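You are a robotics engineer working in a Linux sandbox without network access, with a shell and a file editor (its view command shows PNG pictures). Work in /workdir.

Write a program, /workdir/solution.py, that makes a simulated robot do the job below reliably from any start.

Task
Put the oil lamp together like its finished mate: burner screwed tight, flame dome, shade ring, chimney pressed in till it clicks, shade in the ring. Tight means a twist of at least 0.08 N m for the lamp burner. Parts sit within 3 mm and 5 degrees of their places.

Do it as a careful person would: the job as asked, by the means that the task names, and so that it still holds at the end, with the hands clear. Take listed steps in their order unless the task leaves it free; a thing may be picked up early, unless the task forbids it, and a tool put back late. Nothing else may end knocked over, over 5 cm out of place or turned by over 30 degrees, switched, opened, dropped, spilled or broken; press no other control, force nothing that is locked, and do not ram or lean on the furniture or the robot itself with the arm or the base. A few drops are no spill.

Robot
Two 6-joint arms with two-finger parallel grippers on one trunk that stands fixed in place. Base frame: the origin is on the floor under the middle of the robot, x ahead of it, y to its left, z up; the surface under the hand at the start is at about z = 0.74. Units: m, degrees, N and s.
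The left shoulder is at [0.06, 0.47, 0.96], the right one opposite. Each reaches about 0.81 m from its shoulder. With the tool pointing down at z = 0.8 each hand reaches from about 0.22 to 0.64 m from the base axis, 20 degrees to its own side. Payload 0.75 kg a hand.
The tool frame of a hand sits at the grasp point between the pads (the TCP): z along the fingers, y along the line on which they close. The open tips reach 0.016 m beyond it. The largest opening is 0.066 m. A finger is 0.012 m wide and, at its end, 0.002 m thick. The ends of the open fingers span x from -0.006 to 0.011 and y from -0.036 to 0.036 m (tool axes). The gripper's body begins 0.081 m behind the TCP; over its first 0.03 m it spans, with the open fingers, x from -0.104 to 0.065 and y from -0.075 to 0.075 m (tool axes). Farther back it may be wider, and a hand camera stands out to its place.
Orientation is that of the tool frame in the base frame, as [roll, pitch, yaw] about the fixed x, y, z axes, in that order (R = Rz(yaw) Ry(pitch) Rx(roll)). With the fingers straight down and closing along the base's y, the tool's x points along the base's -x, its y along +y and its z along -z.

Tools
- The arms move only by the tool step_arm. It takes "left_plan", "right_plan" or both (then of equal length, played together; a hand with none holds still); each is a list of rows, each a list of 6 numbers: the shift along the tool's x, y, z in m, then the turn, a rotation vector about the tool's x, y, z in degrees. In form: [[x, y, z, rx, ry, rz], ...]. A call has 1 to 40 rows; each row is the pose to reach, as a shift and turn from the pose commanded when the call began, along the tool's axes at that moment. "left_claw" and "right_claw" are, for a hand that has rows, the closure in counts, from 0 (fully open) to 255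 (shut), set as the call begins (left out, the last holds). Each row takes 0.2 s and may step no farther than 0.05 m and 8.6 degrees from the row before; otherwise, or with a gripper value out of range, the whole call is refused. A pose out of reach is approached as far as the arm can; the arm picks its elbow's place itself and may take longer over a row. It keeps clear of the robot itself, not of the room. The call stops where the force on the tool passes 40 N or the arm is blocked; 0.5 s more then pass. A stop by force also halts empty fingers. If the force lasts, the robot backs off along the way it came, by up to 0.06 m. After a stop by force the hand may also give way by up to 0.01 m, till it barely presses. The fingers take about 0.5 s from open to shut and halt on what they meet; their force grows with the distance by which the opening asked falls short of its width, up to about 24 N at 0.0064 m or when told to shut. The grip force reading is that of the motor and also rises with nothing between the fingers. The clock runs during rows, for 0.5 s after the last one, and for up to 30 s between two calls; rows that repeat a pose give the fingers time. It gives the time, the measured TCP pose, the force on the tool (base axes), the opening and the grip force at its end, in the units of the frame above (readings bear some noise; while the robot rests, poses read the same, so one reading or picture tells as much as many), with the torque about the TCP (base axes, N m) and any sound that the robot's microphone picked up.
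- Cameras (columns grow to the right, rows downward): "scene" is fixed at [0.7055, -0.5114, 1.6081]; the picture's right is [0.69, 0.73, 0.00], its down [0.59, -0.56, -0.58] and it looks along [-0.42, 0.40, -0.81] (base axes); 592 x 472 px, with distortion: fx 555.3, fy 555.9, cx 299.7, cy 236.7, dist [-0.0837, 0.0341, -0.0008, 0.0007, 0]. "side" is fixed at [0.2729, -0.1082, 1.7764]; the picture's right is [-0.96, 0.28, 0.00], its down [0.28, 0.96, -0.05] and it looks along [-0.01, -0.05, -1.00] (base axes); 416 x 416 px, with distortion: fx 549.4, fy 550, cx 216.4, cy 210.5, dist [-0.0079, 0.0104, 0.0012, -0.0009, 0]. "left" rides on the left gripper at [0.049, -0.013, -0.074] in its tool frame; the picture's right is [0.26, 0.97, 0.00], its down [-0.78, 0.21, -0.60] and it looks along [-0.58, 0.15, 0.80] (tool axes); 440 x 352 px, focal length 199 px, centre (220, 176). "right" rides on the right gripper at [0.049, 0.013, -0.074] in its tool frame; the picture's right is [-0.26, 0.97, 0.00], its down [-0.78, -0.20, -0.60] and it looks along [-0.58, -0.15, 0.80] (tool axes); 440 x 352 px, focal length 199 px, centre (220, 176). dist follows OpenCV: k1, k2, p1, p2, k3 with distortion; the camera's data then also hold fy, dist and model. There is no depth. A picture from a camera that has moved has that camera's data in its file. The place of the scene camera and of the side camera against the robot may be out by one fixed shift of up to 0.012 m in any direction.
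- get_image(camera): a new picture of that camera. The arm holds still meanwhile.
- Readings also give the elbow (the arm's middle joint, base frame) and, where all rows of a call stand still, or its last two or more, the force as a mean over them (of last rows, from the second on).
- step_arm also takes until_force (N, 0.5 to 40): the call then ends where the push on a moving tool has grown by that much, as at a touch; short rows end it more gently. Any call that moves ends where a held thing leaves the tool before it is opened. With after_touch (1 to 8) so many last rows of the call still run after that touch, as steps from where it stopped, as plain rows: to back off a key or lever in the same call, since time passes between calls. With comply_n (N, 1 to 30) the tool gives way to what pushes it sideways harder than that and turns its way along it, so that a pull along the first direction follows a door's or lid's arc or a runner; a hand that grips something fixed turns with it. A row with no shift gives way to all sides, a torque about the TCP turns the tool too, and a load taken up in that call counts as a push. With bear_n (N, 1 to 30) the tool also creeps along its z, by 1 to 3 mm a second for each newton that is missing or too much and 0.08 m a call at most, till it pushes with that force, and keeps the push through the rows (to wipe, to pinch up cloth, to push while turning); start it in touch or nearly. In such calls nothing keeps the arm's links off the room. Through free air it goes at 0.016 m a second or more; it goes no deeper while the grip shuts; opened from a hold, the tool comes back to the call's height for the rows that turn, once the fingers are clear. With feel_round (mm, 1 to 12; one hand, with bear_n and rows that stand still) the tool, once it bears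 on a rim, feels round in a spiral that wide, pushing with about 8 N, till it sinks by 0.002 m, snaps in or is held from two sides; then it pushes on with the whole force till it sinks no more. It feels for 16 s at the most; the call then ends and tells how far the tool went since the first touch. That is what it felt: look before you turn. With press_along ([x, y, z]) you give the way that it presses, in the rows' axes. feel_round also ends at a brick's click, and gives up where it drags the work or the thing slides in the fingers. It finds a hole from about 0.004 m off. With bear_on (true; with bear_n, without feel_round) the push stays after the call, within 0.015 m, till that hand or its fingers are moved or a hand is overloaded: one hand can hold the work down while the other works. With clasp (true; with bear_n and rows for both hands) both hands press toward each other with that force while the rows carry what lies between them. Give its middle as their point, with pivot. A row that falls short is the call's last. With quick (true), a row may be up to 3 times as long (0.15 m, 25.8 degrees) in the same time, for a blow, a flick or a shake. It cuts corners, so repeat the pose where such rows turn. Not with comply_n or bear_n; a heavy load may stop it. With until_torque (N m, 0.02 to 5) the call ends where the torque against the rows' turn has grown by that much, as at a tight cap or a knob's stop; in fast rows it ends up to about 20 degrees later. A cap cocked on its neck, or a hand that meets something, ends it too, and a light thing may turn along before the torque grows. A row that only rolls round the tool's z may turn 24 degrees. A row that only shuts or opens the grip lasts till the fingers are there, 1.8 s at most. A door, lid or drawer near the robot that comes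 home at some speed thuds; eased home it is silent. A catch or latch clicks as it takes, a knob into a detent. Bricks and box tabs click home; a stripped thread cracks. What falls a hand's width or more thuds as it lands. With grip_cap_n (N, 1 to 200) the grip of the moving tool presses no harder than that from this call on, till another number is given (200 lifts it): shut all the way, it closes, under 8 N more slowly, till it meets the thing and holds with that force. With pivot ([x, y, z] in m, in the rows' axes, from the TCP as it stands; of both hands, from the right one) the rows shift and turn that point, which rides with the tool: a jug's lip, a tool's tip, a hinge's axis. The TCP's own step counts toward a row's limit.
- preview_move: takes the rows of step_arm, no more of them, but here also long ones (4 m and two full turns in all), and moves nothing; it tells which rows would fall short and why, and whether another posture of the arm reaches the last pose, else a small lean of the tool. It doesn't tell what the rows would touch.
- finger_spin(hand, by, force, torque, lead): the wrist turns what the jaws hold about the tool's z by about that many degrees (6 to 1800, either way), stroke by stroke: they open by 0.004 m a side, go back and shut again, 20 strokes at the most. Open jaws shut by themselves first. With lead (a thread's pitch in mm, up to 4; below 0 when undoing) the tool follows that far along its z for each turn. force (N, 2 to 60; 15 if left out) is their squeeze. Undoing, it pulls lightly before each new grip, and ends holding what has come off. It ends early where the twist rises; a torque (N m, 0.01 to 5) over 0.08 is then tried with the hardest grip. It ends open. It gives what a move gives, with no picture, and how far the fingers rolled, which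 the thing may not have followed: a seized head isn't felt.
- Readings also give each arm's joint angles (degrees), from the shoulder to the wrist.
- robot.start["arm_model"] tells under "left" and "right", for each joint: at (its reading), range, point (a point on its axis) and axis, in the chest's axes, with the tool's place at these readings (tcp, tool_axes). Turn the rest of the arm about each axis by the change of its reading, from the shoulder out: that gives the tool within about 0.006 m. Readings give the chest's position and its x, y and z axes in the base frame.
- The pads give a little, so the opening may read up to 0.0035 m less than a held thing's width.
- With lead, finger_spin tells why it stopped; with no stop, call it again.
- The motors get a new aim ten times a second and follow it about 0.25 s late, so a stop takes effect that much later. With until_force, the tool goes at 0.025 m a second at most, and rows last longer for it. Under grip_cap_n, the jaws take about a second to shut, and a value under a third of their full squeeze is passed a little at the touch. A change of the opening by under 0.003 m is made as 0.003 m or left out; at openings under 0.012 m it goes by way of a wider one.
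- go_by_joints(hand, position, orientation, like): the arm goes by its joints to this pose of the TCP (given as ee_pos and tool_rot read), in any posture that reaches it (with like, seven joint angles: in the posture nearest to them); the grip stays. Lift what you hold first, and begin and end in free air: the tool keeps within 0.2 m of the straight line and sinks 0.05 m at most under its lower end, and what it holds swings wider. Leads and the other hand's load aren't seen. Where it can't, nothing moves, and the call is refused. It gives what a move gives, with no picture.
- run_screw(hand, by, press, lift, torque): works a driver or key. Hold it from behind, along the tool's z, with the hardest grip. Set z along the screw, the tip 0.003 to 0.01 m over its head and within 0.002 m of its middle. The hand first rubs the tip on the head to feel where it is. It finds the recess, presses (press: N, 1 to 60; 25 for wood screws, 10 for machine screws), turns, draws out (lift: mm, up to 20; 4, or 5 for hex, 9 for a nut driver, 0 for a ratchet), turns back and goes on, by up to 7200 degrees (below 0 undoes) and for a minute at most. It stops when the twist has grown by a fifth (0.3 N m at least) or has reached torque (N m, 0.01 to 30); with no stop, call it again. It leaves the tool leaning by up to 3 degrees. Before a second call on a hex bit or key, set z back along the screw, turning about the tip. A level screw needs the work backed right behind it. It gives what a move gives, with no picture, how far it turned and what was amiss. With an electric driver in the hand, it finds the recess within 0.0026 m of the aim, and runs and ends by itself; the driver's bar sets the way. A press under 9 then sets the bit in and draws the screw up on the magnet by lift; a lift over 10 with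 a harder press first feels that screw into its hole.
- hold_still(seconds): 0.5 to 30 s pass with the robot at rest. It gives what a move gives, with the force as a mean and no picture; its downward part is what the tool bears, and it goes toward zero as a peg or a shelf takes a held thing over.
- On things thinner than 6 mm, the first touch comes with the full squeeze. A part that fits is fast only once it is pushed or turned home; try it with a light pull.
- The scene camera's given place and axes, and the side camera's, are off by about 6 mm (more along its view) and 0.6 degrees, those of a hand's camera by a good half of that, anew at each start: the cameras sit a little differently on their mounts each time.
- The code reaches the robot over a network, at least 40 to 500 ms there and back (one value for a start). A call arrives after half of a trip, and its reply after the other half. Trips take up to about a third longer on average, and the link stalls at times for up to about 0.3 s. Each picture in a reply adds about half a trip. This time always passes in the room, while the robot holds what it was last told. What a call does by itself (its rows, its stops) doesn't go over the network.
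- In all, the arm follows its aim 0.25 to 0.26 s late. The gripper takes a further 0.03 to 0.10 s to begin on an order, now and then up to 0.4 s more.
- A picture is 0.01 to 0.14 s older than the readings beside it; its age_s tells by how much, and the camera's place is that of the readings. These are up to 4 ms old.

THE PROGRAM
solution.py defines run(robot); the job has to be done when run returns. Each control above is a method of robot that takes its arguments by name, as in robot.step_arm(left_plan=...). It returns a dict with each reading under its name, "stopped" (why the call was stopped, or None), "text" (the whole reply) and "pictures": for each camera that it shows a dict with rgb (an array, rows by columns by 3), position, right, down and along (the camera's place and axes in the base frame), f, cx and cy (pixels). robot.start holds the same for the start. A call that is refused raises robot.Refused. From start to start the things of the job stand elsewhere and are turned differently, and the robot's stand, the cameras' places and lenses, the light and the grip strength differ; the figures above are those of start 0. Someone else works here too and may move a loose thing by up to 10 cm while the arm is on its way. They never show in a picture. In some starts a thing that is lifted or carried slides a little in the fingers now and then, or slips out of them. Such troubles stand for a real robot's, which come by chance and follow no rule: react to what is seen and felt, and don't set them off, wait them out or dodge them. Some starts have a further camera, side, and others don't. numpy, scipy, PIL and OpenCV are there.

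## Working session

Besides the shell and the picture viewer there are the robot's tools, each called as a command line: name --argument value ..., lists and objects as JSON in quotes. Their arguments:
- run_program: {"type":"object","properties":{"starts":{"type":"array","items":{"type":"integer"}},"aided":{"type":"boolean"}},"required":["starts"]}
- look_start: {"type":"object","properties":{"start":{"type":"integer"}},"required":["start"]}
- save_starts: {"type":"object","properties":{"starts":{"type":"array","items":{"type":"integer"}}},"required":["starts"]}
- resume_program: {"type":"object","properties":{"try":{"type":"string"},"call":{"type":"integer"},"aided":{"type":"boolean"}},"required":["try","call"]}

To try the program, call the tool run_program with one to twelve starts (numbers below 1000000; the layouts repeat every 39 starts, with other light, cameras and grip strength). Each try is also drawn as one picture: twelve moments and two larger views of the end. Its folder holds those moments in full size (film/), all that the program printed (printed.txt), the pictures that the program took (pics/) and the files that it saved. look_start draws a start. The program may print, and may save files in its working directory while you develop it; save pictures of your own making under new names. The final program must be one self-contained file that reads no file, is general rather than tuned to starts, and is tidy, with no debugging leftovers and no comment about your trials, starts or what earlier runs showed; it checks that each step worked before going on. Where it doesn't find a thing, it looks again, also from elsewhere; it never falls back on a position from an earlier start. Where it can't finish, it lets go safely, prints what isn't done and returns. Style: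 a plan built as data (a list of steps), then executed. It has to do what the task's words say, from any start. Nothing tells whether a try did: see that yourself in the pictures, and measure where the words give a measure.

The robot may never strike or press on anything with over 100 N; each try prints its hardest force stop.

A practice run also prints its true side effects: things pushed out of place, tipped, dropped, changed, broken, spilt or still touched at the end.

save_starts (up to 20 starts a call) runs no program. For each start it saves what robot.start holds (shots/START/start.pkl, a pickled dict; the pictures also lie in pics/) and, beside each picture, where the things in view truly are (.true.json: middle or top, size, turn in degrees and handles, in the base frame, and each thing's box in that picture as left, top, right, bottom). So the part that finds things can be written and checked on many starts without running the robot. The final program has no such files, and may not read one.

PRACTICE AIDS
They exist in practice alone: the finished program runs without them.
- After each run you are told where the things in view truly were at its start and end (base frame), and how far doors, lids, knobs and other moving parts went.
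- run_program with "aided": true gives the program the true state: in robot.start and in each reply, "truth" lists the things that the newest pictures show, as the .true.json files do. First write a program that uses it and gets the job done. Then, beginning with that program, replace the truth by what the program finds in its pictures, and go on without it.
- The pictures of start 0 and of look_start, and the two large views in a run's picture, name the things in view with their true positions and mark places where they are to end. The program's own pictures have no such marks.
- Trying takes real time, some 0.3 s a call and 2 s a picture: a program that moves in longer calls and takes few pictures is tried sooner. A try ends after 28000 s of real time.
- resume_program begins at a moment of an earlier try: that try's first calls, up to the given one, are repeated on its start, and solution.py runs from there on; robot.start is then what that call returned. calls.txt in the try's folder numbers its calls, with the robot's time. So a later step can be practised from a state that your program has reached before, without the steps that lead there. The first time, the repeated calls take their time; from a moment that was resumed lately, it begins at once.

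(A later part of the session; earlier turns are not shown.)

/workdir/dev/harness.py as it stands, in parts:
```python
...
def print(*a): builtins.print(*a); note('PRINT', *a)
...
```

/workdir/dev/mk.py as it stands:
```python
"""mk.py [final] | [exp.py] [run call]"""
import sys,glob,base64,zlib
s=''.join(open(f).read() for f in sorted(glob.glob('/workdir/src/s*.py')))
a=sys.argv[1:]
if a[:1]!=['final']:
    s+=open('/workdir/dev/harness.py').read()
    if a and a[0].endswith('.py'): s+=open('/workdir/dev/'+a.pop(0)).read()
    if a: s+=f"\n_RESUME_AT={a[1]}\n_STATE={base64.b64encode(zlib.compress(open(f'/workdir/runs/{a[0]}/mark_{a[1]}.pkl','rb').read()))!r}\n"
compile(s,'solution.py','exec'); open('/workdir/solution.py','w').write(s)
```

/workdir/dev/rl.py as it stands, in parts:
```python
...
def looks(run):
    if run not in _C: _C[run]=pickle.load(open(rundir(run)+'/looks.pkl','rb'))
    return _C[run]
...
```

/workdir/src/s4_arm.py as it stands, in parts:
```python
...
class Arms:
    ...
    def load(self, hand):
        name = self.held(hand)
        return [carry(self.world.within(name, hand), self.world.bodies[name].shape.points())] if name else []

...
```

run_program --starts '[0,8,9,38]' --aided true

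```text
start 0: the program ran to its end; ended at 328 s after 169 calls; force stops 0; side effects: none; picture: runs/036_start0/film.png
truly, at the start (base frame, m): china lamp font middle [0.447, -0.204, 0.788], turned -74.0 degrees; flame dome middle [0.402, -0.116, 0.753], turned 82.0 degrees; shade ring middle [0.505, -0.012, 0.744], turned -53.0 degrees; lamp shade middle [0.465, -0.384, 0.774], turned -4.0 degrees; lamp burner middle [0.283, -0.115, 0.76], turned -24.0 degrees; lamp chimney middle [0.278, -0.407, 0.76], turned 40.0 degrees; cracked idler wheel middle [0.398, 0.245, 0.745], turned -90.0 degrees; new idler wheel middle [0.308, 0.25, 0.745], turned -90.0 degrees; green scrap tray middle [0.513, 0.225, 0.751], turned -90.0 degrees; finished oil lamp middle [0.698, -0.12, 0.851], turned -120.0 degrees; tent card middle [0.678, 0.0, 0.765], turned -90.0 degrees
truly, at the end (base frame, m): china lamp font middle [0.447, -0.204, 0.788], turned -74.0 degrees; flame dome middle [0.322, -0.087, 0.752], turned 70.0 degrees; shade ring middle [0.505, -0.008, 0.744], turned -55.0 degrees; lamp shade middle [0.465, -0.384, 0.774], turned -4.0 degrees; lamp burner middle [0.307, -0.157, 0.761], turned -63.0 degrees; lamp chimney middle [0.278, -0.407, 0.76], turned 40.0 degrees; portable record player middle [0.428, 0.44, 0.796], turned -90.0 degrees; turntable platter middle [0.368, 0.668, 0.76], turned -90.0 degrees; new idler wheel middle [0.308, 0.25, 0.745], turned -90.0 degrees; cracked idler wheel middle [0.398, 0.245, 0.745], turned -90.0 degrees
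dome 0.035 tilt 90 moved [-86.  31.  -0.]; burner 0.035 tilt 0 moved [-5.  3.  0.]; burner 0.05 tilt 0 moved [ 4. -1.  0.]; burner 0.07 tilt 115 moved [32. 35.  1.]; ring 0.035 tilt 0 moved [-4.  2. -0.]; ring 0.05 tilt 0 moved [-4.  2. -0.]; ring 0.07 tilt 0 moved [-3.  3. -0.]; ring 0.1 tilt 0 moved [-4.  2. -0.];

start 8: the program ran to its end; ended at 128 s after 74 calls; force stops 0; side effects: none; picture: runs/036_start8/film.png
truly, at the start (base frame, m): china lamp font middle [0.276, -0.07, 0.788], turned -52.0 degrees; flame dome middle [0.296, -0.169, 0.753], turned -91.0 degrees; shade ring middle [0.43, 0.066, 0.744], turned 109.0 degrees; lamp shade middle [0.297, -0.321, 0.774], turned 139.0 degrees; lamp burner middle [0.424, -0.197, 0.76], turned -24.0 degrees; lamp chimney middle [0.416, -0.089, 0.76], turned 38.0 degrees; cracked idler wheel middle [0.348, 0.295, 0.745], turned -90.0 degrees; green scrap tray middle [0.463, 0.275, 0.751], turned -90.0 degrees; new idler wheel middle [0.258, 0.3, 0.745], turned -90.0 degrees; finished oil lamp middle [0.648, -0.07, 0.851], turned -120.0 degrees; tent card middle [0.628, 0.05, 0.765], turned -90.0 degrees
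truly, at the end (base frame, m): china lamp font middle [0.276, -0.07, 0.788], turned -52.0 degrees; flame dome middle [0.297, -0.182, 0.753], turned -4.0 degrees; shade ring middle [0.433, 0.065, 0.744], turned 108.0 degrees; lamp shade middle [0.297, -0.321, 0.774], turned 139.0 degrees; lamp burner middle [0.411, -0.221, 0.759], turned -59.0 degrees; lamp chimney middle [0.415, -0.084, 0.76], turned 92.0 degrees; tent card middle [0.628, 0.05, 0.765], turned -90.0 degrees; green scrap tray middle [0.463, 0.275, 0.751], turned -90.0 degrees; finished oil lamp middle [0.648, -0.07, 0.851], turned -120.0 degrees; cracked idler wheel middle [0.348, 0.295, 0.745], turned -90.0 degrees; new idler wheel middle [0.258, 0.3, 0.745], turned -90.0 degrees; portable record player middle [0.378, 0.49, 0.796], turned -90.0 degrees
dome 0.035 tilt 0 moved [ 8. -5. -0.]; dome 0.05 tilt 90 moved [  6. -18.  -0.]; burner 0.035 tilt 50 moved [ -4. -26.  -1.]; ring the ring is not between the fingers

start 9: the program ran to its end; ended at 223 s after 140 calls; force stops 0; side effects: none; picture: runs/036_start9/film.png
truly, at the start (base frame, m): china lamp font middle [0.35, -0.1, 0.788], turned 177.0 degrees; flame dome middle [0.479, -0.103, 0.753], turned -128.0 degrees; shade ring middle [0.335, 0.163, 0.744], turned 79.0 degrees; lamp shade middle [0.385, -0.251, 0.774], turned -143.0 degrees; lamp burner middle [0.354, 0.039, 0.76], turned 48.0 degrees; lamp chimney middle [0.518, -0.189, 0.76], turned 23.0 degrees; finished oil lamp middle [0.648, 0.03, 0.851], turned -120.0 degrees; new idler wheel middle [0.258, 0.4, 0.745], turned -90.0 degrees; cracked idler wheel middle [0.348, 0.395, 0.745], turned -90.0 degrees
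truly, at the end (base frame, m): china lamp font middle [0.35, -0.1, 0.788], turned 177.0 degrees; flame dome middle [0.495, -0.084, 0.753], turned -39.0 degrees; shade ring middle [0.286, 0.13, 0.744], turned 80.0 degrees; lamp shade middle [0.385, -0.251, 0.774], turned -143.0 degrees; lamp burner middle [0.324, 0.035, 0.759], turned 123.0 degrees; lamp chimney middle [0.518, -0.189, 0.76], turned 23.0 degrees; new idler wheel middle [0.258, 0.4, 0.745], turned -90.0 degrees; cracked idler wheel middle [0.348, 0.395, 0.745], turned -90.0 degrees; green scrap tray middle [0.463, 0.375, 0.751], turned -90.0 degrees
dome 0.035 tilt 90 moved [16. 21. -0.]; burner 0.035 tilt 50 moved [-21.  -4.  -1.]; ring 0.035 tilt 0 moved [ 2. -1. -0.]; ring 0.05 tilt 0 moved [ 3. -0. -0.]; ring 0.07 tilt 0 moved [ 1. -1. -0.]; ring 0.1 tilt 0 moved [ 3. -2. -0.];

start 38: the program ran to its end; ended at 338 s after 160 calls; force stops 0; side effects: none; picture: runs/036_start38/film.png
truly, at the start (base frame, m): china lamp font middle [0.446, -0.187, 0.788], turned -150.0 degrees; flame dome middle [0.448, -0.082, 0.753], turned -99.0 degrees; shade ring middle [0.397, 0.09, 0.744], turned 150.0 degrees; lamp shade middle [0.283, -0.376, 0.774], turned 71.0 degrees; lamp burner middle [0.365, -0.044, 0.76], turned -9.0 degrees; lamp chimney middle [0.304, -0.21, 0.76], turned 155.0 degrees; cracked idler wheel middle [0.398, 0.245, 0.745], turned -90.0 degrees; new idler wheel middle [0.308, 0.25, 0.745], turned -90.0 degrees; green scrap tray middle [0.513, 0.225, 0.751], turned -90.0 degrees; finished oil lamp middle [0.698, -0.12, 0.851], turned -120.0 degrees; tent card middle [0.678, 0.0, 0.765], turned -90.0 degrees
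truly, at the end (base frame, m): 
dome 0.035 tilt 180 moved [-41.  18.   1.]; burner 0.035 tilt 0 moved [7. 0. 0.]; burner 0.05 tilt 0 moved [-2. -1. 48.]; burner the burner is not where it was
ring 0.035 tilt 0 moved [-4. -0. -0.]; ring 0.05 tilt 0 moved [-5.  2. -0.]; ring 0.07 tilt 0 moved [-5.  3. -0.]; ring 0.1 tilt 0 moved [-4.  2. -0.];
```

```bash
cd /workdir && python3 dev/mk.py
```

```text
(no output)
```

run_program --starts '[58,64,66,73,88,89,90,91,92,93,94,95]' --aided true

```text
start 58: the program ran to its end; ended at 583 s after 302 calls; force stops 0; side effects: none; picture: runs/037_start58/film.png
truly, at the start (base frame, m): china lamp font middle [0.416, 0.055, 0.788], turned -161.0 degrees; flame dome middle [0.577, -0.022, 0.753], turned -150.0 degrees; shade ring middle [0.567, 0.086, 0.744], turned 78.0 degrees; lamp shade middle [0.572, -0.341, 0.774], turned -104.0 degrees; lamp burner middle [0.459, -0.097, 0.76], turned -26.0 degrees; lamp chimney middle [0.584, -0.146, 0.76], turned 55.0 degrees; new idler wheel middle [0.408, 0.3, 0.745], turned -90.0 degrees; cracked idler wheel middle [0.498, 0.295, 0.745], turned -90.0 degrees; green scrap tray middle [0.613, 0.275, 0.751], turned -90.0 degrees; portable record player middle [0.528, 0.49, 0.796], turned -90.0 degrees
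truly, at the end (base frame, m): china lamp font middle [0.341, 0.015, 0.788], turned 170.0 degrees; flame dome middle [0.341, 0.015, 0.868], turned -132.0 degrees; shade ring middle [0.342, 0.015, 0.853], turned 60.0 degrees; lamp shade middle [0.342, 0.016, 0.885], turned -64.0 degrees; lamp burner middle [0.34, 0.02, 0.849], turned 106.0 degrees; lamp chimney middle [0.341, 0.015, 0.908], turned -124.0 degrees; new idler wheel middle [0.408, 0.3, 0.745], turned -90.0 degrees; portable record player middle [0.528, 0.49, 0.796], turned -90.0 degrees; cracked idler wheel middle [0.498, 0.295, 0.745], turned -90.0 degrees
Trouble when I came to set the shade ring on the burner: the left arm does not get to its place.
The lamp is put together.

start 64: the program ran to its end; ended at 592 s after 297 calls; force stops 0; side effects: none; picture: runs/037_start64/film.png
truly, at the start (base frame, m): china lamp font middle [0.458, -0.07, 0.788], turned 1.0 degrees; flame dome middle [0.408, -0.275, 0.753], turned 177.0 degrees; shade ring middle [0.546, 0.054, 0.744], turned 111.0 degrees; lamp shade middle [0.319, -0.35, 0.774], turned -94.0 degrees; lamp burner middle [0.341, 0.049, 0.76], turned -158.0 degrees; lamp chimney middle [0.273, -0.09, 0.76], turned 110.0 degrees; new idler wheel middle [0.308, 0.3, 0.745], turned -90.0 degrees; cracked idler wheel middle [0.398, 0.295, 0.745], turned -90.0 degrees; green scrap tray middle [0.513, 0.275, 0.751], turned -90.0 degrees; finished oil lamp middle [0.698, -0.07, 0.851], turned -120.0 degrees; portable record player middle [0.428, 0.49, 0.796], turned -90.0 degrees
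truly, at the end (base frame, m): china lamp font middle [0.456, -0.075, 0.788], turned 3.0 degrees; flame dome middle [0.456, -0.075, 0.868], turned 63.0 degrees; shade ring middle [0.456, -0.074, 0.853], turned 71.0 degrees; lamp shade middle [0.456, -0.074, 0.885], turned -130.0 degrees; lamp burner middle [0.454, -0.079, 0.849], turned -119.0 degrees; lamp chimney middle [0.456, -0.075, 0.908], turned -80.0 degrees; portable record player middle [0.428, 0.49, 0.796], turned -90.0 degrees; new idler wheel middle [0.308, 0.3, 0.745], turned -90.0 degrees; cracked idler wheel middle [0.398, 0.295, 0.745], turned -90.0 degrees; green scrap tray middle [0.513, 0.275, 0.751], turned -90.0 degrees
Trouble when I came to press the chimney in till it clicks: the chimney is not between the fingers.
The lamp is put together.

start 66: the program ran to its end; ended at 532 s after 239 calls; force stops 0; side effects: none; picture: runs/037_start66/film.png
truly, at the start (base frame, m): china lamp font middle [0.407, -0.128, 0.788], turned -176.0 degrees; flame dome middle [0.596, -0.079, 0.753], turned 13.0 degrees; shade ring middle [0.519, 0.125, 0.744], turned 150.0 degrees; lamp shade middle [0.393, -0.254, 0.774], turned -159.0 degrees; lamp burner middle [0.548, 0.001, 0.76], turned -134.0 degrees; lamp chimney middle [0.4, -0.023, 0.76], turned 22.0 degrees; new idler wheel middle [0.358, 0.35, 0.745], turned -90.0 degrees; cracked idler wheel middle [0.448, 0.345, 0.745], turned -90.0 degrees; green scrap tray middle [0.563, 0.325, 0.751], turned -90.0 degrees
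truly, at the end (base frame, m): china lamp font middle [0.407, -0.131, 0.788], turned -173.0 degrees; flame dome middle [0.407, -0.132, 0.868], turned -2.0 degrees; shade ring middle [0.407, -0.131, 0.853], turned 56.0 degrees; lamp shade middle [0.406, -0.133, 0.885], turned 176.0 degrees; lamp burner middle [0.409, -0.136, 0.849], turned -66.0 degrees; lamp chimney middle [0.407, -0.131, 0.908], turned 113.0 degrees; new idler wheel middle [0.358, 0.35, 0.745], turned -90.0 degrees
The lamp is put together.

start 73: the program ran to its end; ended at 457 s after 238 calls; force stops 0; side effects: none; picture: runs/037_start73/film.png
truly, at the start (base frame, m): china lamp font middle [0.421, -0.146, 0.788], turned 61.0 degrees; flame dome middle [0.318, -0.119, 0.753], turned 109.0 degrees; shade ring middle [0.511, 0.058, 0.744], turned -33.0 degrees; lamp shade middle [0.528, -0.355, 0.774], turned 48.0 degrees; lamp burner middle [0.583, -0.224, 0.76], turned -120.0 degrees; lamp chimney middle [0.31, -0.314, 0.76], turned -132.0 degrees; new idler wheel middle [0.308, 0.3, 0.745], turned -90.0 degrees; finished oil lamp middle [0.698, -0.07, 0.851], turned -120.0 degrees; cracked idler wheel middle [0.398, 0.295, 0.745], turned -90.0 degrees; green scrap tray middle [0.513, 0.275, 0.751], turned -90.0 degrees
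truly, at the end (base frame, m): china lamp font middle [0.421, -0.145, 0.788], turned 60.0 degrees; flame dome middle [0.421, -0.144, 0.868], turned 110.0 degrees; shade ring middle [0.421, -0.144, 0.853], turned -76.0 degrees; lamp shade middle [0.421, -0.143, 0.885], turned 85.0 degrees; lamp burner middle [0.424, -0.149, 0.849], turned -52.0 degrees; lamp chimney middle [0.421, -0.145, 0.908], turned -69.0 degrees; portable record player middle [0.428, 0.49, 0.796], turned -90.0 degrees; new idler wheel middle [0.308, 0.3, 0.745], turned -90.0 degrees; cracked idler wheel middle [0.398, 0.295, 0.745], turned -90.0 degrees; green scrap tray middle [0.513, 0.275, 0.751], turned -90.0 degrees
The lamp is put together.

start 88: the program ran to its end; ended at 559 s after 273 calls; force stops 0; side effects: none; picture: runs/037_start88/film.png
truly, at the start (base frame, m): china lamp font middle [0.385, -0.041, 0.788], turned 100.0 degrees; flame dome middle [0.461, 0.096, 0.753], turned 98.0 degrees; shade ring middle [0.383, 0.219, 0.744], turned 4.0 degrees; lamp shade middle [0.288, -0.203, 0.774], turned -153.0 degrees; lamp burner middle [0.235, 0.042, 0.76], turned 135.0 degrees; lamp chimney middle [0.434, -0.263, 0.76], turned -78.0 degrees; finished oil lamp middle [0.648, 0.03, 0.851], turned -120.0 degrees; cracked idler wheel middle [0.348, 0.395, 0.745], turned -90.0 degrees; new idler wheel middle [0.258, 0.4, 0.745], turned -90.0 degrees; green scrap tray middle [0.463, 0.375, 0.751], turned -90.0 degrees
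truly, at the end (base frame, m): china lamp font middle [0.387, -0.043, 0.788], turned 103.0 degrees; flame dome middle [0.388, -0.043, 0.868], turned 81.0 degrees; shade ring middle [0.388, -0.044, 0.853], turned 62.0 degrees; lamp shade middle [0.388, -0.044, 0.885], turned 162.0 degrees; lamp burner middle [0.382, -0.043, 0.849], turned -180.0 degrees; lamp chimney middle [0.387, -0.043, 0.908], turned -51.0 degrees; new idler wheel middle [0.258, 0.4, 0.745], turned -90.0 degrees; cracked idler wheel middle [0.348, 0.395, 0.745], turned -90.0 degrees; portable record player middle [0.378, 0.59, 0.796], turned -90.0 degrees; green scrap tray middle [0.463, 0.375, 0.751], turned -90.0 degrees
Trouble when I came to press the chimney in till it clicks: the chimney is not between the fingers.
The lamp is put together.

start 89: the program ran to its end; ended at 624 s after 310 calls; force stops 0; side effects: none; picture: runs/037_start89/film.png
truly, at the start (base frame, m): china lamp font middle [0.503, -0.01, 0.788], turned -90.0 degrees; flame dome middle [0.617, -0.041, 0.753], turned 61.0 degrees; shade ring middle [0.433, 0.116, 0.744], turned 20.0 degrees; lamp shade middle [0.361, -0.268, 0.774], turned 69.0 degrees; lamp burner middle [0.311, 0.058, 0.76], turned -115.0 degrees; lamp chimney middle [0.563, -0.142, 0.76], turned -32.0 degrees; new idler wheel middle [0.358, 0.35, 0.745], turned -90.0 degrees; cracked idler wheel middle [0.448, 0.345, 0.745], turned -90.0 degrees
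truly, at the end (base frame, m): china lamp font middle [0.53, -0.343, 0.788], turned -103.0 degrees; flame dome middle [0.53, -0.343, 0.868], turned 55.0 degrees; shade ring middle [0.53, -0.343, 0.853], turned -46.0 degrees; lamp shade middle [0.53, -0.343, 0.885], turned 88.0 degrees; lamp burner middle [0.525, -0.345, 0.849], turned -167.0 degrees; lamp chimney middle [0.53, -0.343, 0.908], turned -41.0 degrees; new idler wheel middle [0.358, 0.35, 0.745], turned -90.0 degrees; portable record player middle [0.478, 0.54, 0.796], turned -90.0 degrees; cracked idler wheel middle [0.448, 0.345, 0.745], turned -90.0 degrees
The lamp is put together.

start 90: the program ran to its end; ended at 521 s after 241 calls; force stops 0; side effects: none; picture: runs/037_start90/film.png
truly, at the start (base frame, m): china lamp font middle [0.444, -0.029, 0.788], turned -93.0 degrees; flame dome middle [0.531, 0.009, 0.753], turned -66.0 degrees; shade ring middle [0.549, 0.132, 0.744], turned -89.0 degrees; lamp shade middle [0.671, -0.19, 0.774], turned -108.0 degrees; lamp burner middle [0.324, -0.094, 0.76], turned 61.0 degrees; lamp chimney middle [0.453, -0.139, 0.76], turned -164.0 degrees; new idler wheel middle [0.358, 0.35, 0.745], turned -90.0 degrees
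truly, at the end (base frame, m): china lamp font middle [0.447, -0.036, 0.788], turned -76.0 degrees; flame dome middle [0.447, -0.036, 0.868], turned -44.0 degrees; shade ring middle [0.446, -0.036, 0.853], turned -113.0 degrees; lamp shade middle [0.446, -0.037, 0.885], turned -84.0 degrees; lamp burner middle [0.442, -0.038, 0.849], turned -153.0 degrees; lamp chimney middle [0.447, -0.036, 0.908], turned -37.0 degrees; new idler wheel middle [0.358, 0.35, 0.745], turned -90.0 degrees; portable record player middle [0.478, 0.54, 0.796], turned -90.0 degrees; cracked idler wheel middle [0.448, 0.345, 0.745], turned -90.0 degrees
The lamp is put together.

start 91: the program ran to its end; ended at 428 s after 223 calls; force stops 0; side effects: none; picture: runs/037_start91/film.png
truly, at the start (base frame, m): china lamp font middle [0.441, -0.18, 0.788], turned 97.0 degrees; flame dome middle [0.448, -0.293, 0.753], turned 102.0 degrees; shade ring middle [0.585, -0.031, 0.744], turned 108.0 degrees; lamp shade middle [0.464, -0.432, 0.774], turned 125.0 degrees; lamp burner middle [0.451, -0.055, 0.76], turned -106.0 degrees; lamp chimney middle [0.622, -0.323, 0.76], turned -176.0 degrees; new idler wheel middle [0.358, 0.2, 0.745], turned -90.0 degrees; cracked idler wheel middle [0.448, 0.195, 0.745], turned -90.0 degrees; green scrap tray middle [0.563, 0.175, 0.751], turned -90.0 degrees; portable record player middle [0.478, 0.39, 0.796], turned -90.0 degrees
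truly, at the end (base frame, m): china lamp font middle [0.447, -0.192, 0.788], turned 84.0 degrees; flame dome middle [0.447, -0.192, 0.868], turned 102.0 degrees; shade ring middle [0.447, -0.192, 0.853], turned 125.0 degrees; lamp shade middle [0.447, -0.191, 0.885], turned 179.0 degrees; lamp burner middle [0.449, -0.196, 0.849], turned -69.0 degrees; lamp chimney middle [0.447, -0.192, 0.908], turned -95.0 degrees; portable record player middle [0.478, 0.39, 0.796], turned -90.0 degrees; new idler wheel middle [0.358, 0.2, 0.745], turned -90.0 degrees
The lamp is put together.

start 92: the program ran to its end; ended at 474 s after 247 calls; force stops 0; side effects: none; picture: runs/037_start92/film.png
truly, at the start (base frame, m): china lamp font middle [0.376, -0.204, 0.788], turned 26.0 degrees; flame dome middle [0.445, -0.327, 0.753], turned 125.0 degrees; shade ring middle [0.448, -0.002, 0.744], turned 84.0 degrees; lamp shade middle [0.667, -0.201, 0.774], turned 67.0 degrees; lamp burner middle [0.369, 0.148, 0.76], turned 140.0 degrees; lamp chimney middle [0.534, -0.154, 0.76], turned 104.0 degrees; new idler wheel middle [0.358, 0.35, 0.745], turned -90.0 degrees; cracked idler wheel middle [0.448, 0.345, 0.745], turned -90.0 degrees; green scrap tray middle [0.563, 0.325, 0.751], turned -90.0 degrees
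truly, at the end (base frame, m): china lamp font middle [0.373, -0.201, 0.788], turned -5.0 degrees; flame dome middle [0.373, -0.201, 0.868], turned 101.0 degrees; shade ring middle [0.374, -0.201, 0.853], turned 112.0 degrees; lamp shade middle [0.374, -0.201, 0.885], turned 86.0 degrees; lamp burner middle [0.372, -0.196, 0.849], turned 103.0 degrees; lamp chimney middle [0.373, -0.201, 0.908], turned -106.0 degrees; new idler wheel middle [0.358, 0.35, 0.745], turned -90.0 degrees; portable record player middle [0.478, 0.54, 0.796], turned -90.0 degrees; cracked idler wheel middle [0.448, 0.345, 0.745], turned -90.0 degrees; turntable platter middle [0.418, 0.768, 0.76], turned -90.0 degrees
The lamp is put together.

start 93: the program ran to its end; ended at 544 s after 280 calls; force stops 0; side effects: none; picture: runs/037_start93/film.png
truly, at the start (base frame, m): china lamp font middle [0.398, -0.087, 0.788], turned 80.0 degrees; flame dome middle [0.203, -0.233, 0.753], turned -118.0 degrees; shade ring middle [0.487, 0.078, 0.744], turned -90.0 degrees; lamp shade middle [0.466, -0.297, 0.774], turned 66.0 degrees; lamp burner middle [0.357, 0.13, 0.76], turned -128.0 degrees; lamp chimney middle [0.26, -0.122, 0.76], turned -74.0 degrees; new idler wheel middle [0.258, 0.35, 0.745], turned -90.0 degrees; cracked idler wheel middle [0.348, 0.345, 0.745], turned -90.0 degrees; green scrap tray middle [0.463, 0.325, 0.751], turned -90.0 degrees
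truly, at the end (base frame, m): china lamp font middle [0.394, -0.089, 0.788], turned 76.0 degrees; flame dome middle [0.394, -0.089, 0.868], turned 120.0 degrees; shade ring middle [0.394, -0.089, 0.853], turned -124.0 degrees; lamp shade middle [0.394, -0.088, 0.885], turned 71.0 degrees; lamp burner middle [0.393, -0.094, 0.849], turned -98.0 degrees; lamp chimney middle [0.394, -0.089, 0.908], turned -54.0 degrees; portable record player middle [0.378, 0.54, 0.796], turned -90.0 degrees; new idler wheel middle [0.258, 0.35, 0.745], turned -90.0 degrees; cracked idler wheel middle [0.348, 0.345, 0.745], turned -90.0 degrees; green scrap tray middle [0.463, 0.325, 0.751], turned -90.0 degrees
Trouble when I came to screw the burner tight: the burner has been moved.
The lamp is put together.

start 94: the program ran to its end; ended at 473 s after 247 calls; force stops 0; side effects: none; picture: runs/037_start94/film.png
truly, at the start (base frame, m): china lamp font middle [0.48, -0.197, 0.788], turned -5.0 degrees; flame dome middle [0.514, -0.094, 0.753], turned 5.0 degrees; shade ring middle [0.543, 0.156, 0.744], turned -30.0 degrees; lamp shade middle [0.345, -0.182, 0.774], turned -174.0 degrees; lamp burner middle [0.312, -0.015, 0.76], turned 6.0 degrees; lamp chimney middle [0.439, 0.014, 0.76], turned -144.0 degrees
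truly, at the end (base frame, m): china lamp font middle [0.483, -0.2, 0.788], turned -2.0 degrees; shade ring middle [0.483, -0.2, 0.853], turned -88.0 degrees; lamp shade middle [0.484, -0.2, 0.885], turned 143.0 degrees; lamp chimney middle [0.483, -0.2, 0.908], turned 153.0 degrees; new idler wheel middle [0.358, 0.4, 0.745], turned -90.0 degrees; cracked idler wheel middle [0.448, 0.395, 0.745], turned -90.0 degrees; portable record player middle [0.478, 0.59, 0.796], turned -90.0 degrees
The lamp is put together.

start 95: the program ran to its end; ended at 611 s after 296 calls; force stops 0; side effects: none; picture: runs/037_start95/film.png
truly, at the start (base frame, m): china lamp font middle [0.498, -0.167, 0.788], turned 40.0 degrees; flame dome middle [0.362, -0.16, 0.753], turned 81.0 degrees; shade ring middle [0.532, 0.055, 0.744], turned -175.0 degrees; lamp shade middle [0.354, -0.076, 0.774], turned -1.0 degrees; lamp burner middle [0.384, 0.126, 0.76], turned 130.0 degrees; lamp chimney middle [0.361, -0.35, 0.76], turned 120.0 degrees; new idler wheel middle [0.308, 0.3, 0.745], turned -90.0 degrees; cracked idler wheel middle [0.398, 0.295, 0.745], turned -90.0 degrees; green scrap tray middle [0.513, 0.275, 0.751], turned -90.0 degrees; portable record player middle [0.428, 0.49, 0.796], turned -90.0 degrees; finished oil lamp middle [0.698, -0.07, 0.851], turned -120.0 degrees
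truly, at the end (base frame, m): china lamp font middle [0.494, -0.166, 0.788], turned 40.0 degrees; flame dome middle [0.495, -0.166, 0.868], turned 45.0 degrees; shade ring middle [0.495, -0.166, 0.853], turned 93.0 degrees; lamp shade middle [0.495, -0.166, 0.885], turned -22.0 degrees; lamp chimney middle [0.494, -0.166, 0.908], turned -42.0 degrees; portable record player middle [0.428, 0.49, 0.796], turned -90.0 degrees; new idler wheel middle [0.308, 0.3, 0.745], turned -90.0 degrees; cracked idler wheel middle [0.398, 0.295, 0.745], turned -90.0 degrees; turntable platter middle [0.368, 0.718, 0.76], turned -90.0 degrees
Trouble when I came to screw the burner tight: the burner is not where it was.
The lamp is put together.
```

```bash
cd /workdir && cat > dev/tq.py <<'E'
import sys,glob,re,pickle,numpy as np
for d in sorted(sum((glob.glob('/workdir/runs/'+p+'*') for p in sys.argv[1:]),[])):
    calls=pickle.load(open(d+'/looks.pkl','rb'))[1]; o=[]; tot=0
    for i,(n,name,k,r) in enumerate(calls):
        if 'until_torque' in k:
            h='left' if 'left_plan' in k else 'right'; b=calls[i-1][3]
            t=abs(r[h+'_joint angles'][6]-b[h+'_joint angles'][6]); tot+=t
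            s=r['stopped'] or ''
            o.append(f"{t:.0f}{'T' if 'torque' in s else 'F' if 'force' in s else ''}"+(f"({r[h+'_ft_torque'][2]:.2f})" if 'torque' in s else '')+(str(r.get('heard') or '')))
    print(d.split('/')[-1][2:],round(tot),*o)
E
python3 dev/tq.py 032 033 037
```

```text
2_start21 1075 192 288 289 288 15T(-0.11) 3T(-0.03)
2_start22 1085 254 288 288 241T(-0.07) 14T(-0.05)
2_start23 1070 286 288 288 201T(-0.14) 6T(-0.11)
2_start24 1083 196 289 288 288 18T(-0.07) 3T(-0.06)
2_start26 1086 184 289 289 288 32T(-0.08) 4T(-0.12)
2_start28 1074 191 289 288 288 12T(-0.10) 5T(-0.06)
2_start29 1094 186 289 290 290 36T(-0.14) 3T(-0.04)
2_start30 1100 171 287 288 287 58T(-0.13) 10T(-0.08)
2_start31 1093 196 288 288 288 16T(-0.25) 18T(-0.19)
2_start32 1114 174 285 285 286 69T(0.01) 15T(-0.14)
2_start35 1074 281 288 289 208T(-0.13) 8T(-0.06)
2_start36 1092 185 216F 221F 287 174T(-0.14) 9T(-0.05)
3_start76 1080 194 290 288 288 18T(-0.11) 3T(-0.07)
3_start77 1086 246 287 287 264T(0.00) 2T(-0.10)
3_start78 1082 218 289 288 281T(-0.04) 7T(-0.03)
3_start79 1080 174 288 287 288 42T(-0.07) 2T(-0.23)
3_start80 1089 270 288 288 233T(-0.08) 10T(-0.08)
3_start81 1078 154 289 287 288 46T(-0.14) 15T(-0.11)
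3_start82 1082 210 288 288 287 4T(-0.10) 5T(-0.15)
3_start83 1092 211 287 288 288 10T(-0.08) 8T(-0.16)
3_start84 1119 198 287 287 288 58T(-0.09) 2T(-0.06)
3_start85 1086 172 288 287 288 31T(-0.04) 20T(-0.05)
3_start86 1101 270 288 288 239T(-0.03) 17T(-0.02)
3_start87 1060 160 288 289 289 31T(-0.12) 3T(-0.09)
7_start58 1128 267 287 288 279T(-0.03) 7T(-0.19)
7_start64 1062 175 289 288 288 18T(-0.13) 3T(-0.02)
7_start66 1070 173 286 287 288 32T(-0.08) 3T(-0.08)
7_start73 1062 182 287 288 287 13T(-0.07) 4T(-0.11)
7_start88 1069 280 288 288 210T(-0.07) 3T(-0.02)
7_start89 1070 283 287 288 208T(-0.12) 4T(-0.09)
7_start90 1090 3T(-0.01) 269 290 288 239T(-0.10) 2T(-0.11)
7_start91 1092 176 289 289 289 33T(-0.10) 17T(-0.07)
7_start92 1108 184 288 287 288 30T(-0.08) 31T(-0.15)
7_start93 1088 169 289 288 288 39T(-0.15) 16T(-0.10)
7_start94 1079 174 288 288 288 34T(-0.13) 7T(0.01)
7_start95 1070 279 287 288 213T(-0.04) 3T(-0.08)
```

```bash
cd /workdir && cp -r src src_ctx8 && grep -n "RESTS\|rest\b\|rest\[\|turn_known\|lost.add" src/*.py | cut -c1-190
```

```text
src/s2_vision.py:40:        nearest = ((self.middle - starts) * ways).sum(1)
src/s2_vision.py:41:        half = np.sqrt(np.maximum(self.size ** 2 + nearest ** 2 - ((self.middle - starts) ** 2).sum(1), 0))
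src/s2_vision.py:42:        first, last = np.maximum(nearest - half, 0.0002), np.minimum(nearest + half, length)
src/s3_world.py:5:# The ways a part can rest on the table: the lean of its axis and the height of its origin.
src/s3_world.py:6:RESTS = {'font': [(0, 0)], 'burner': [(0, 0)], 'dome': [(0, 0)], 'ring': [(0, 0)], 'shade': [(0, 0)],
src/s3_world.py:31:def resting(shape, rest, spot, heading=0.0):
src/s3_world.py:33:    axes = spin(Z, heading) @ spin(Y, rest[0])
src/s3_world.py:35:    return pose([spot[0] - middle[0], spot[1] - middle[1], TABLE + rest[1]], axes)
src/s3_world.py:59:        doubts.update({name: spread(1, 1) for name in [*RESTS, *MATE_PARTS]})
src/s3_world.py:66:        self.finger_fits, self.turn_known, self.stood = dict.fromkeys(HANDS, 0), set(), []
src/s3_world.py:84:        rest = min(RESTS[name], key=lambda rest: abs(rest[0] - angle(frame[:3, 2], Z)))
src/s3_world.py:85:        heading = heading_of(frame[:3, 2] if rest[0] % 180 else frame[:3, 0])
src/s3_world.py:86:        self.put(name, None, resting(shape, rest, carry(frame, shape.middle), heading), doubt)
src/s3_world.py:379:            for rest in RESTS[name]:
src/s3_world.py:380:                for heading in range(0, 360, 24) if rest[0] % 180 else [0]:
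src/s3_world.py:381:                    frame = shifted(resting(shape, rest, spot, heading), Z * rise)
src/s3_world.py:395:                    rest = min(RESTS[name], key=lambda r: abs(r[0] - angle(frame[:3, 2], Z)))
src/s3_world.py:396:                    suspects.append(resting(shape, rest, carry(fit.frame, shape.middle), heading_of(fit.frame[:3, 2])))
src/s3_world.py:431:        self.turn_known.discard(name)
src/s3_world.py:456:        self.turn_known.discard(name)
src/s3_world.py:473:        self.turn_known.add(name)
src/s4_arm.py:69:            world.lost.add(name)
src/s5_plan.py:100:        turns = CLEAR_TURNS[name] if name in self.world.turn_known else TURNS
src/s5_plan.py:173:        for (cost, spot), rest in itertools.product(self.spots(hand, name, servers, shun), RESTS[name]):
src/s5_plan.py:174:            frames = [resting(SHAPES[name], rest, spot, turn) for turn in TURNS]
src/s5_plan.py:175:            if rest[0]:
src/s5_plan.py:176:                grasps = lying_grasps(HOLDS[name].waists[0], rest[0] - SLANTS[0])
src/s6_job.py:45:            world.lost.add(name)
src/s6_job.py:54:                self.world.lost.add(name)
src/s6_job.py:113:        nearest = carry(held, Z * carry(inverse(held), FINGERTIP)[2])
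src/s6_job.py:114:        world.put(name, hand, shifted(held, -Y * nearest[1]), spread([1.5, 0.5, 1.5], [1.5, 3, 1.5]))
src/s6_job.py:123:        if name in RODS and name not in world.turn_known and world.tilt(name) < 20:
src/s6_job.py:277:                world.lost.add('font')
```

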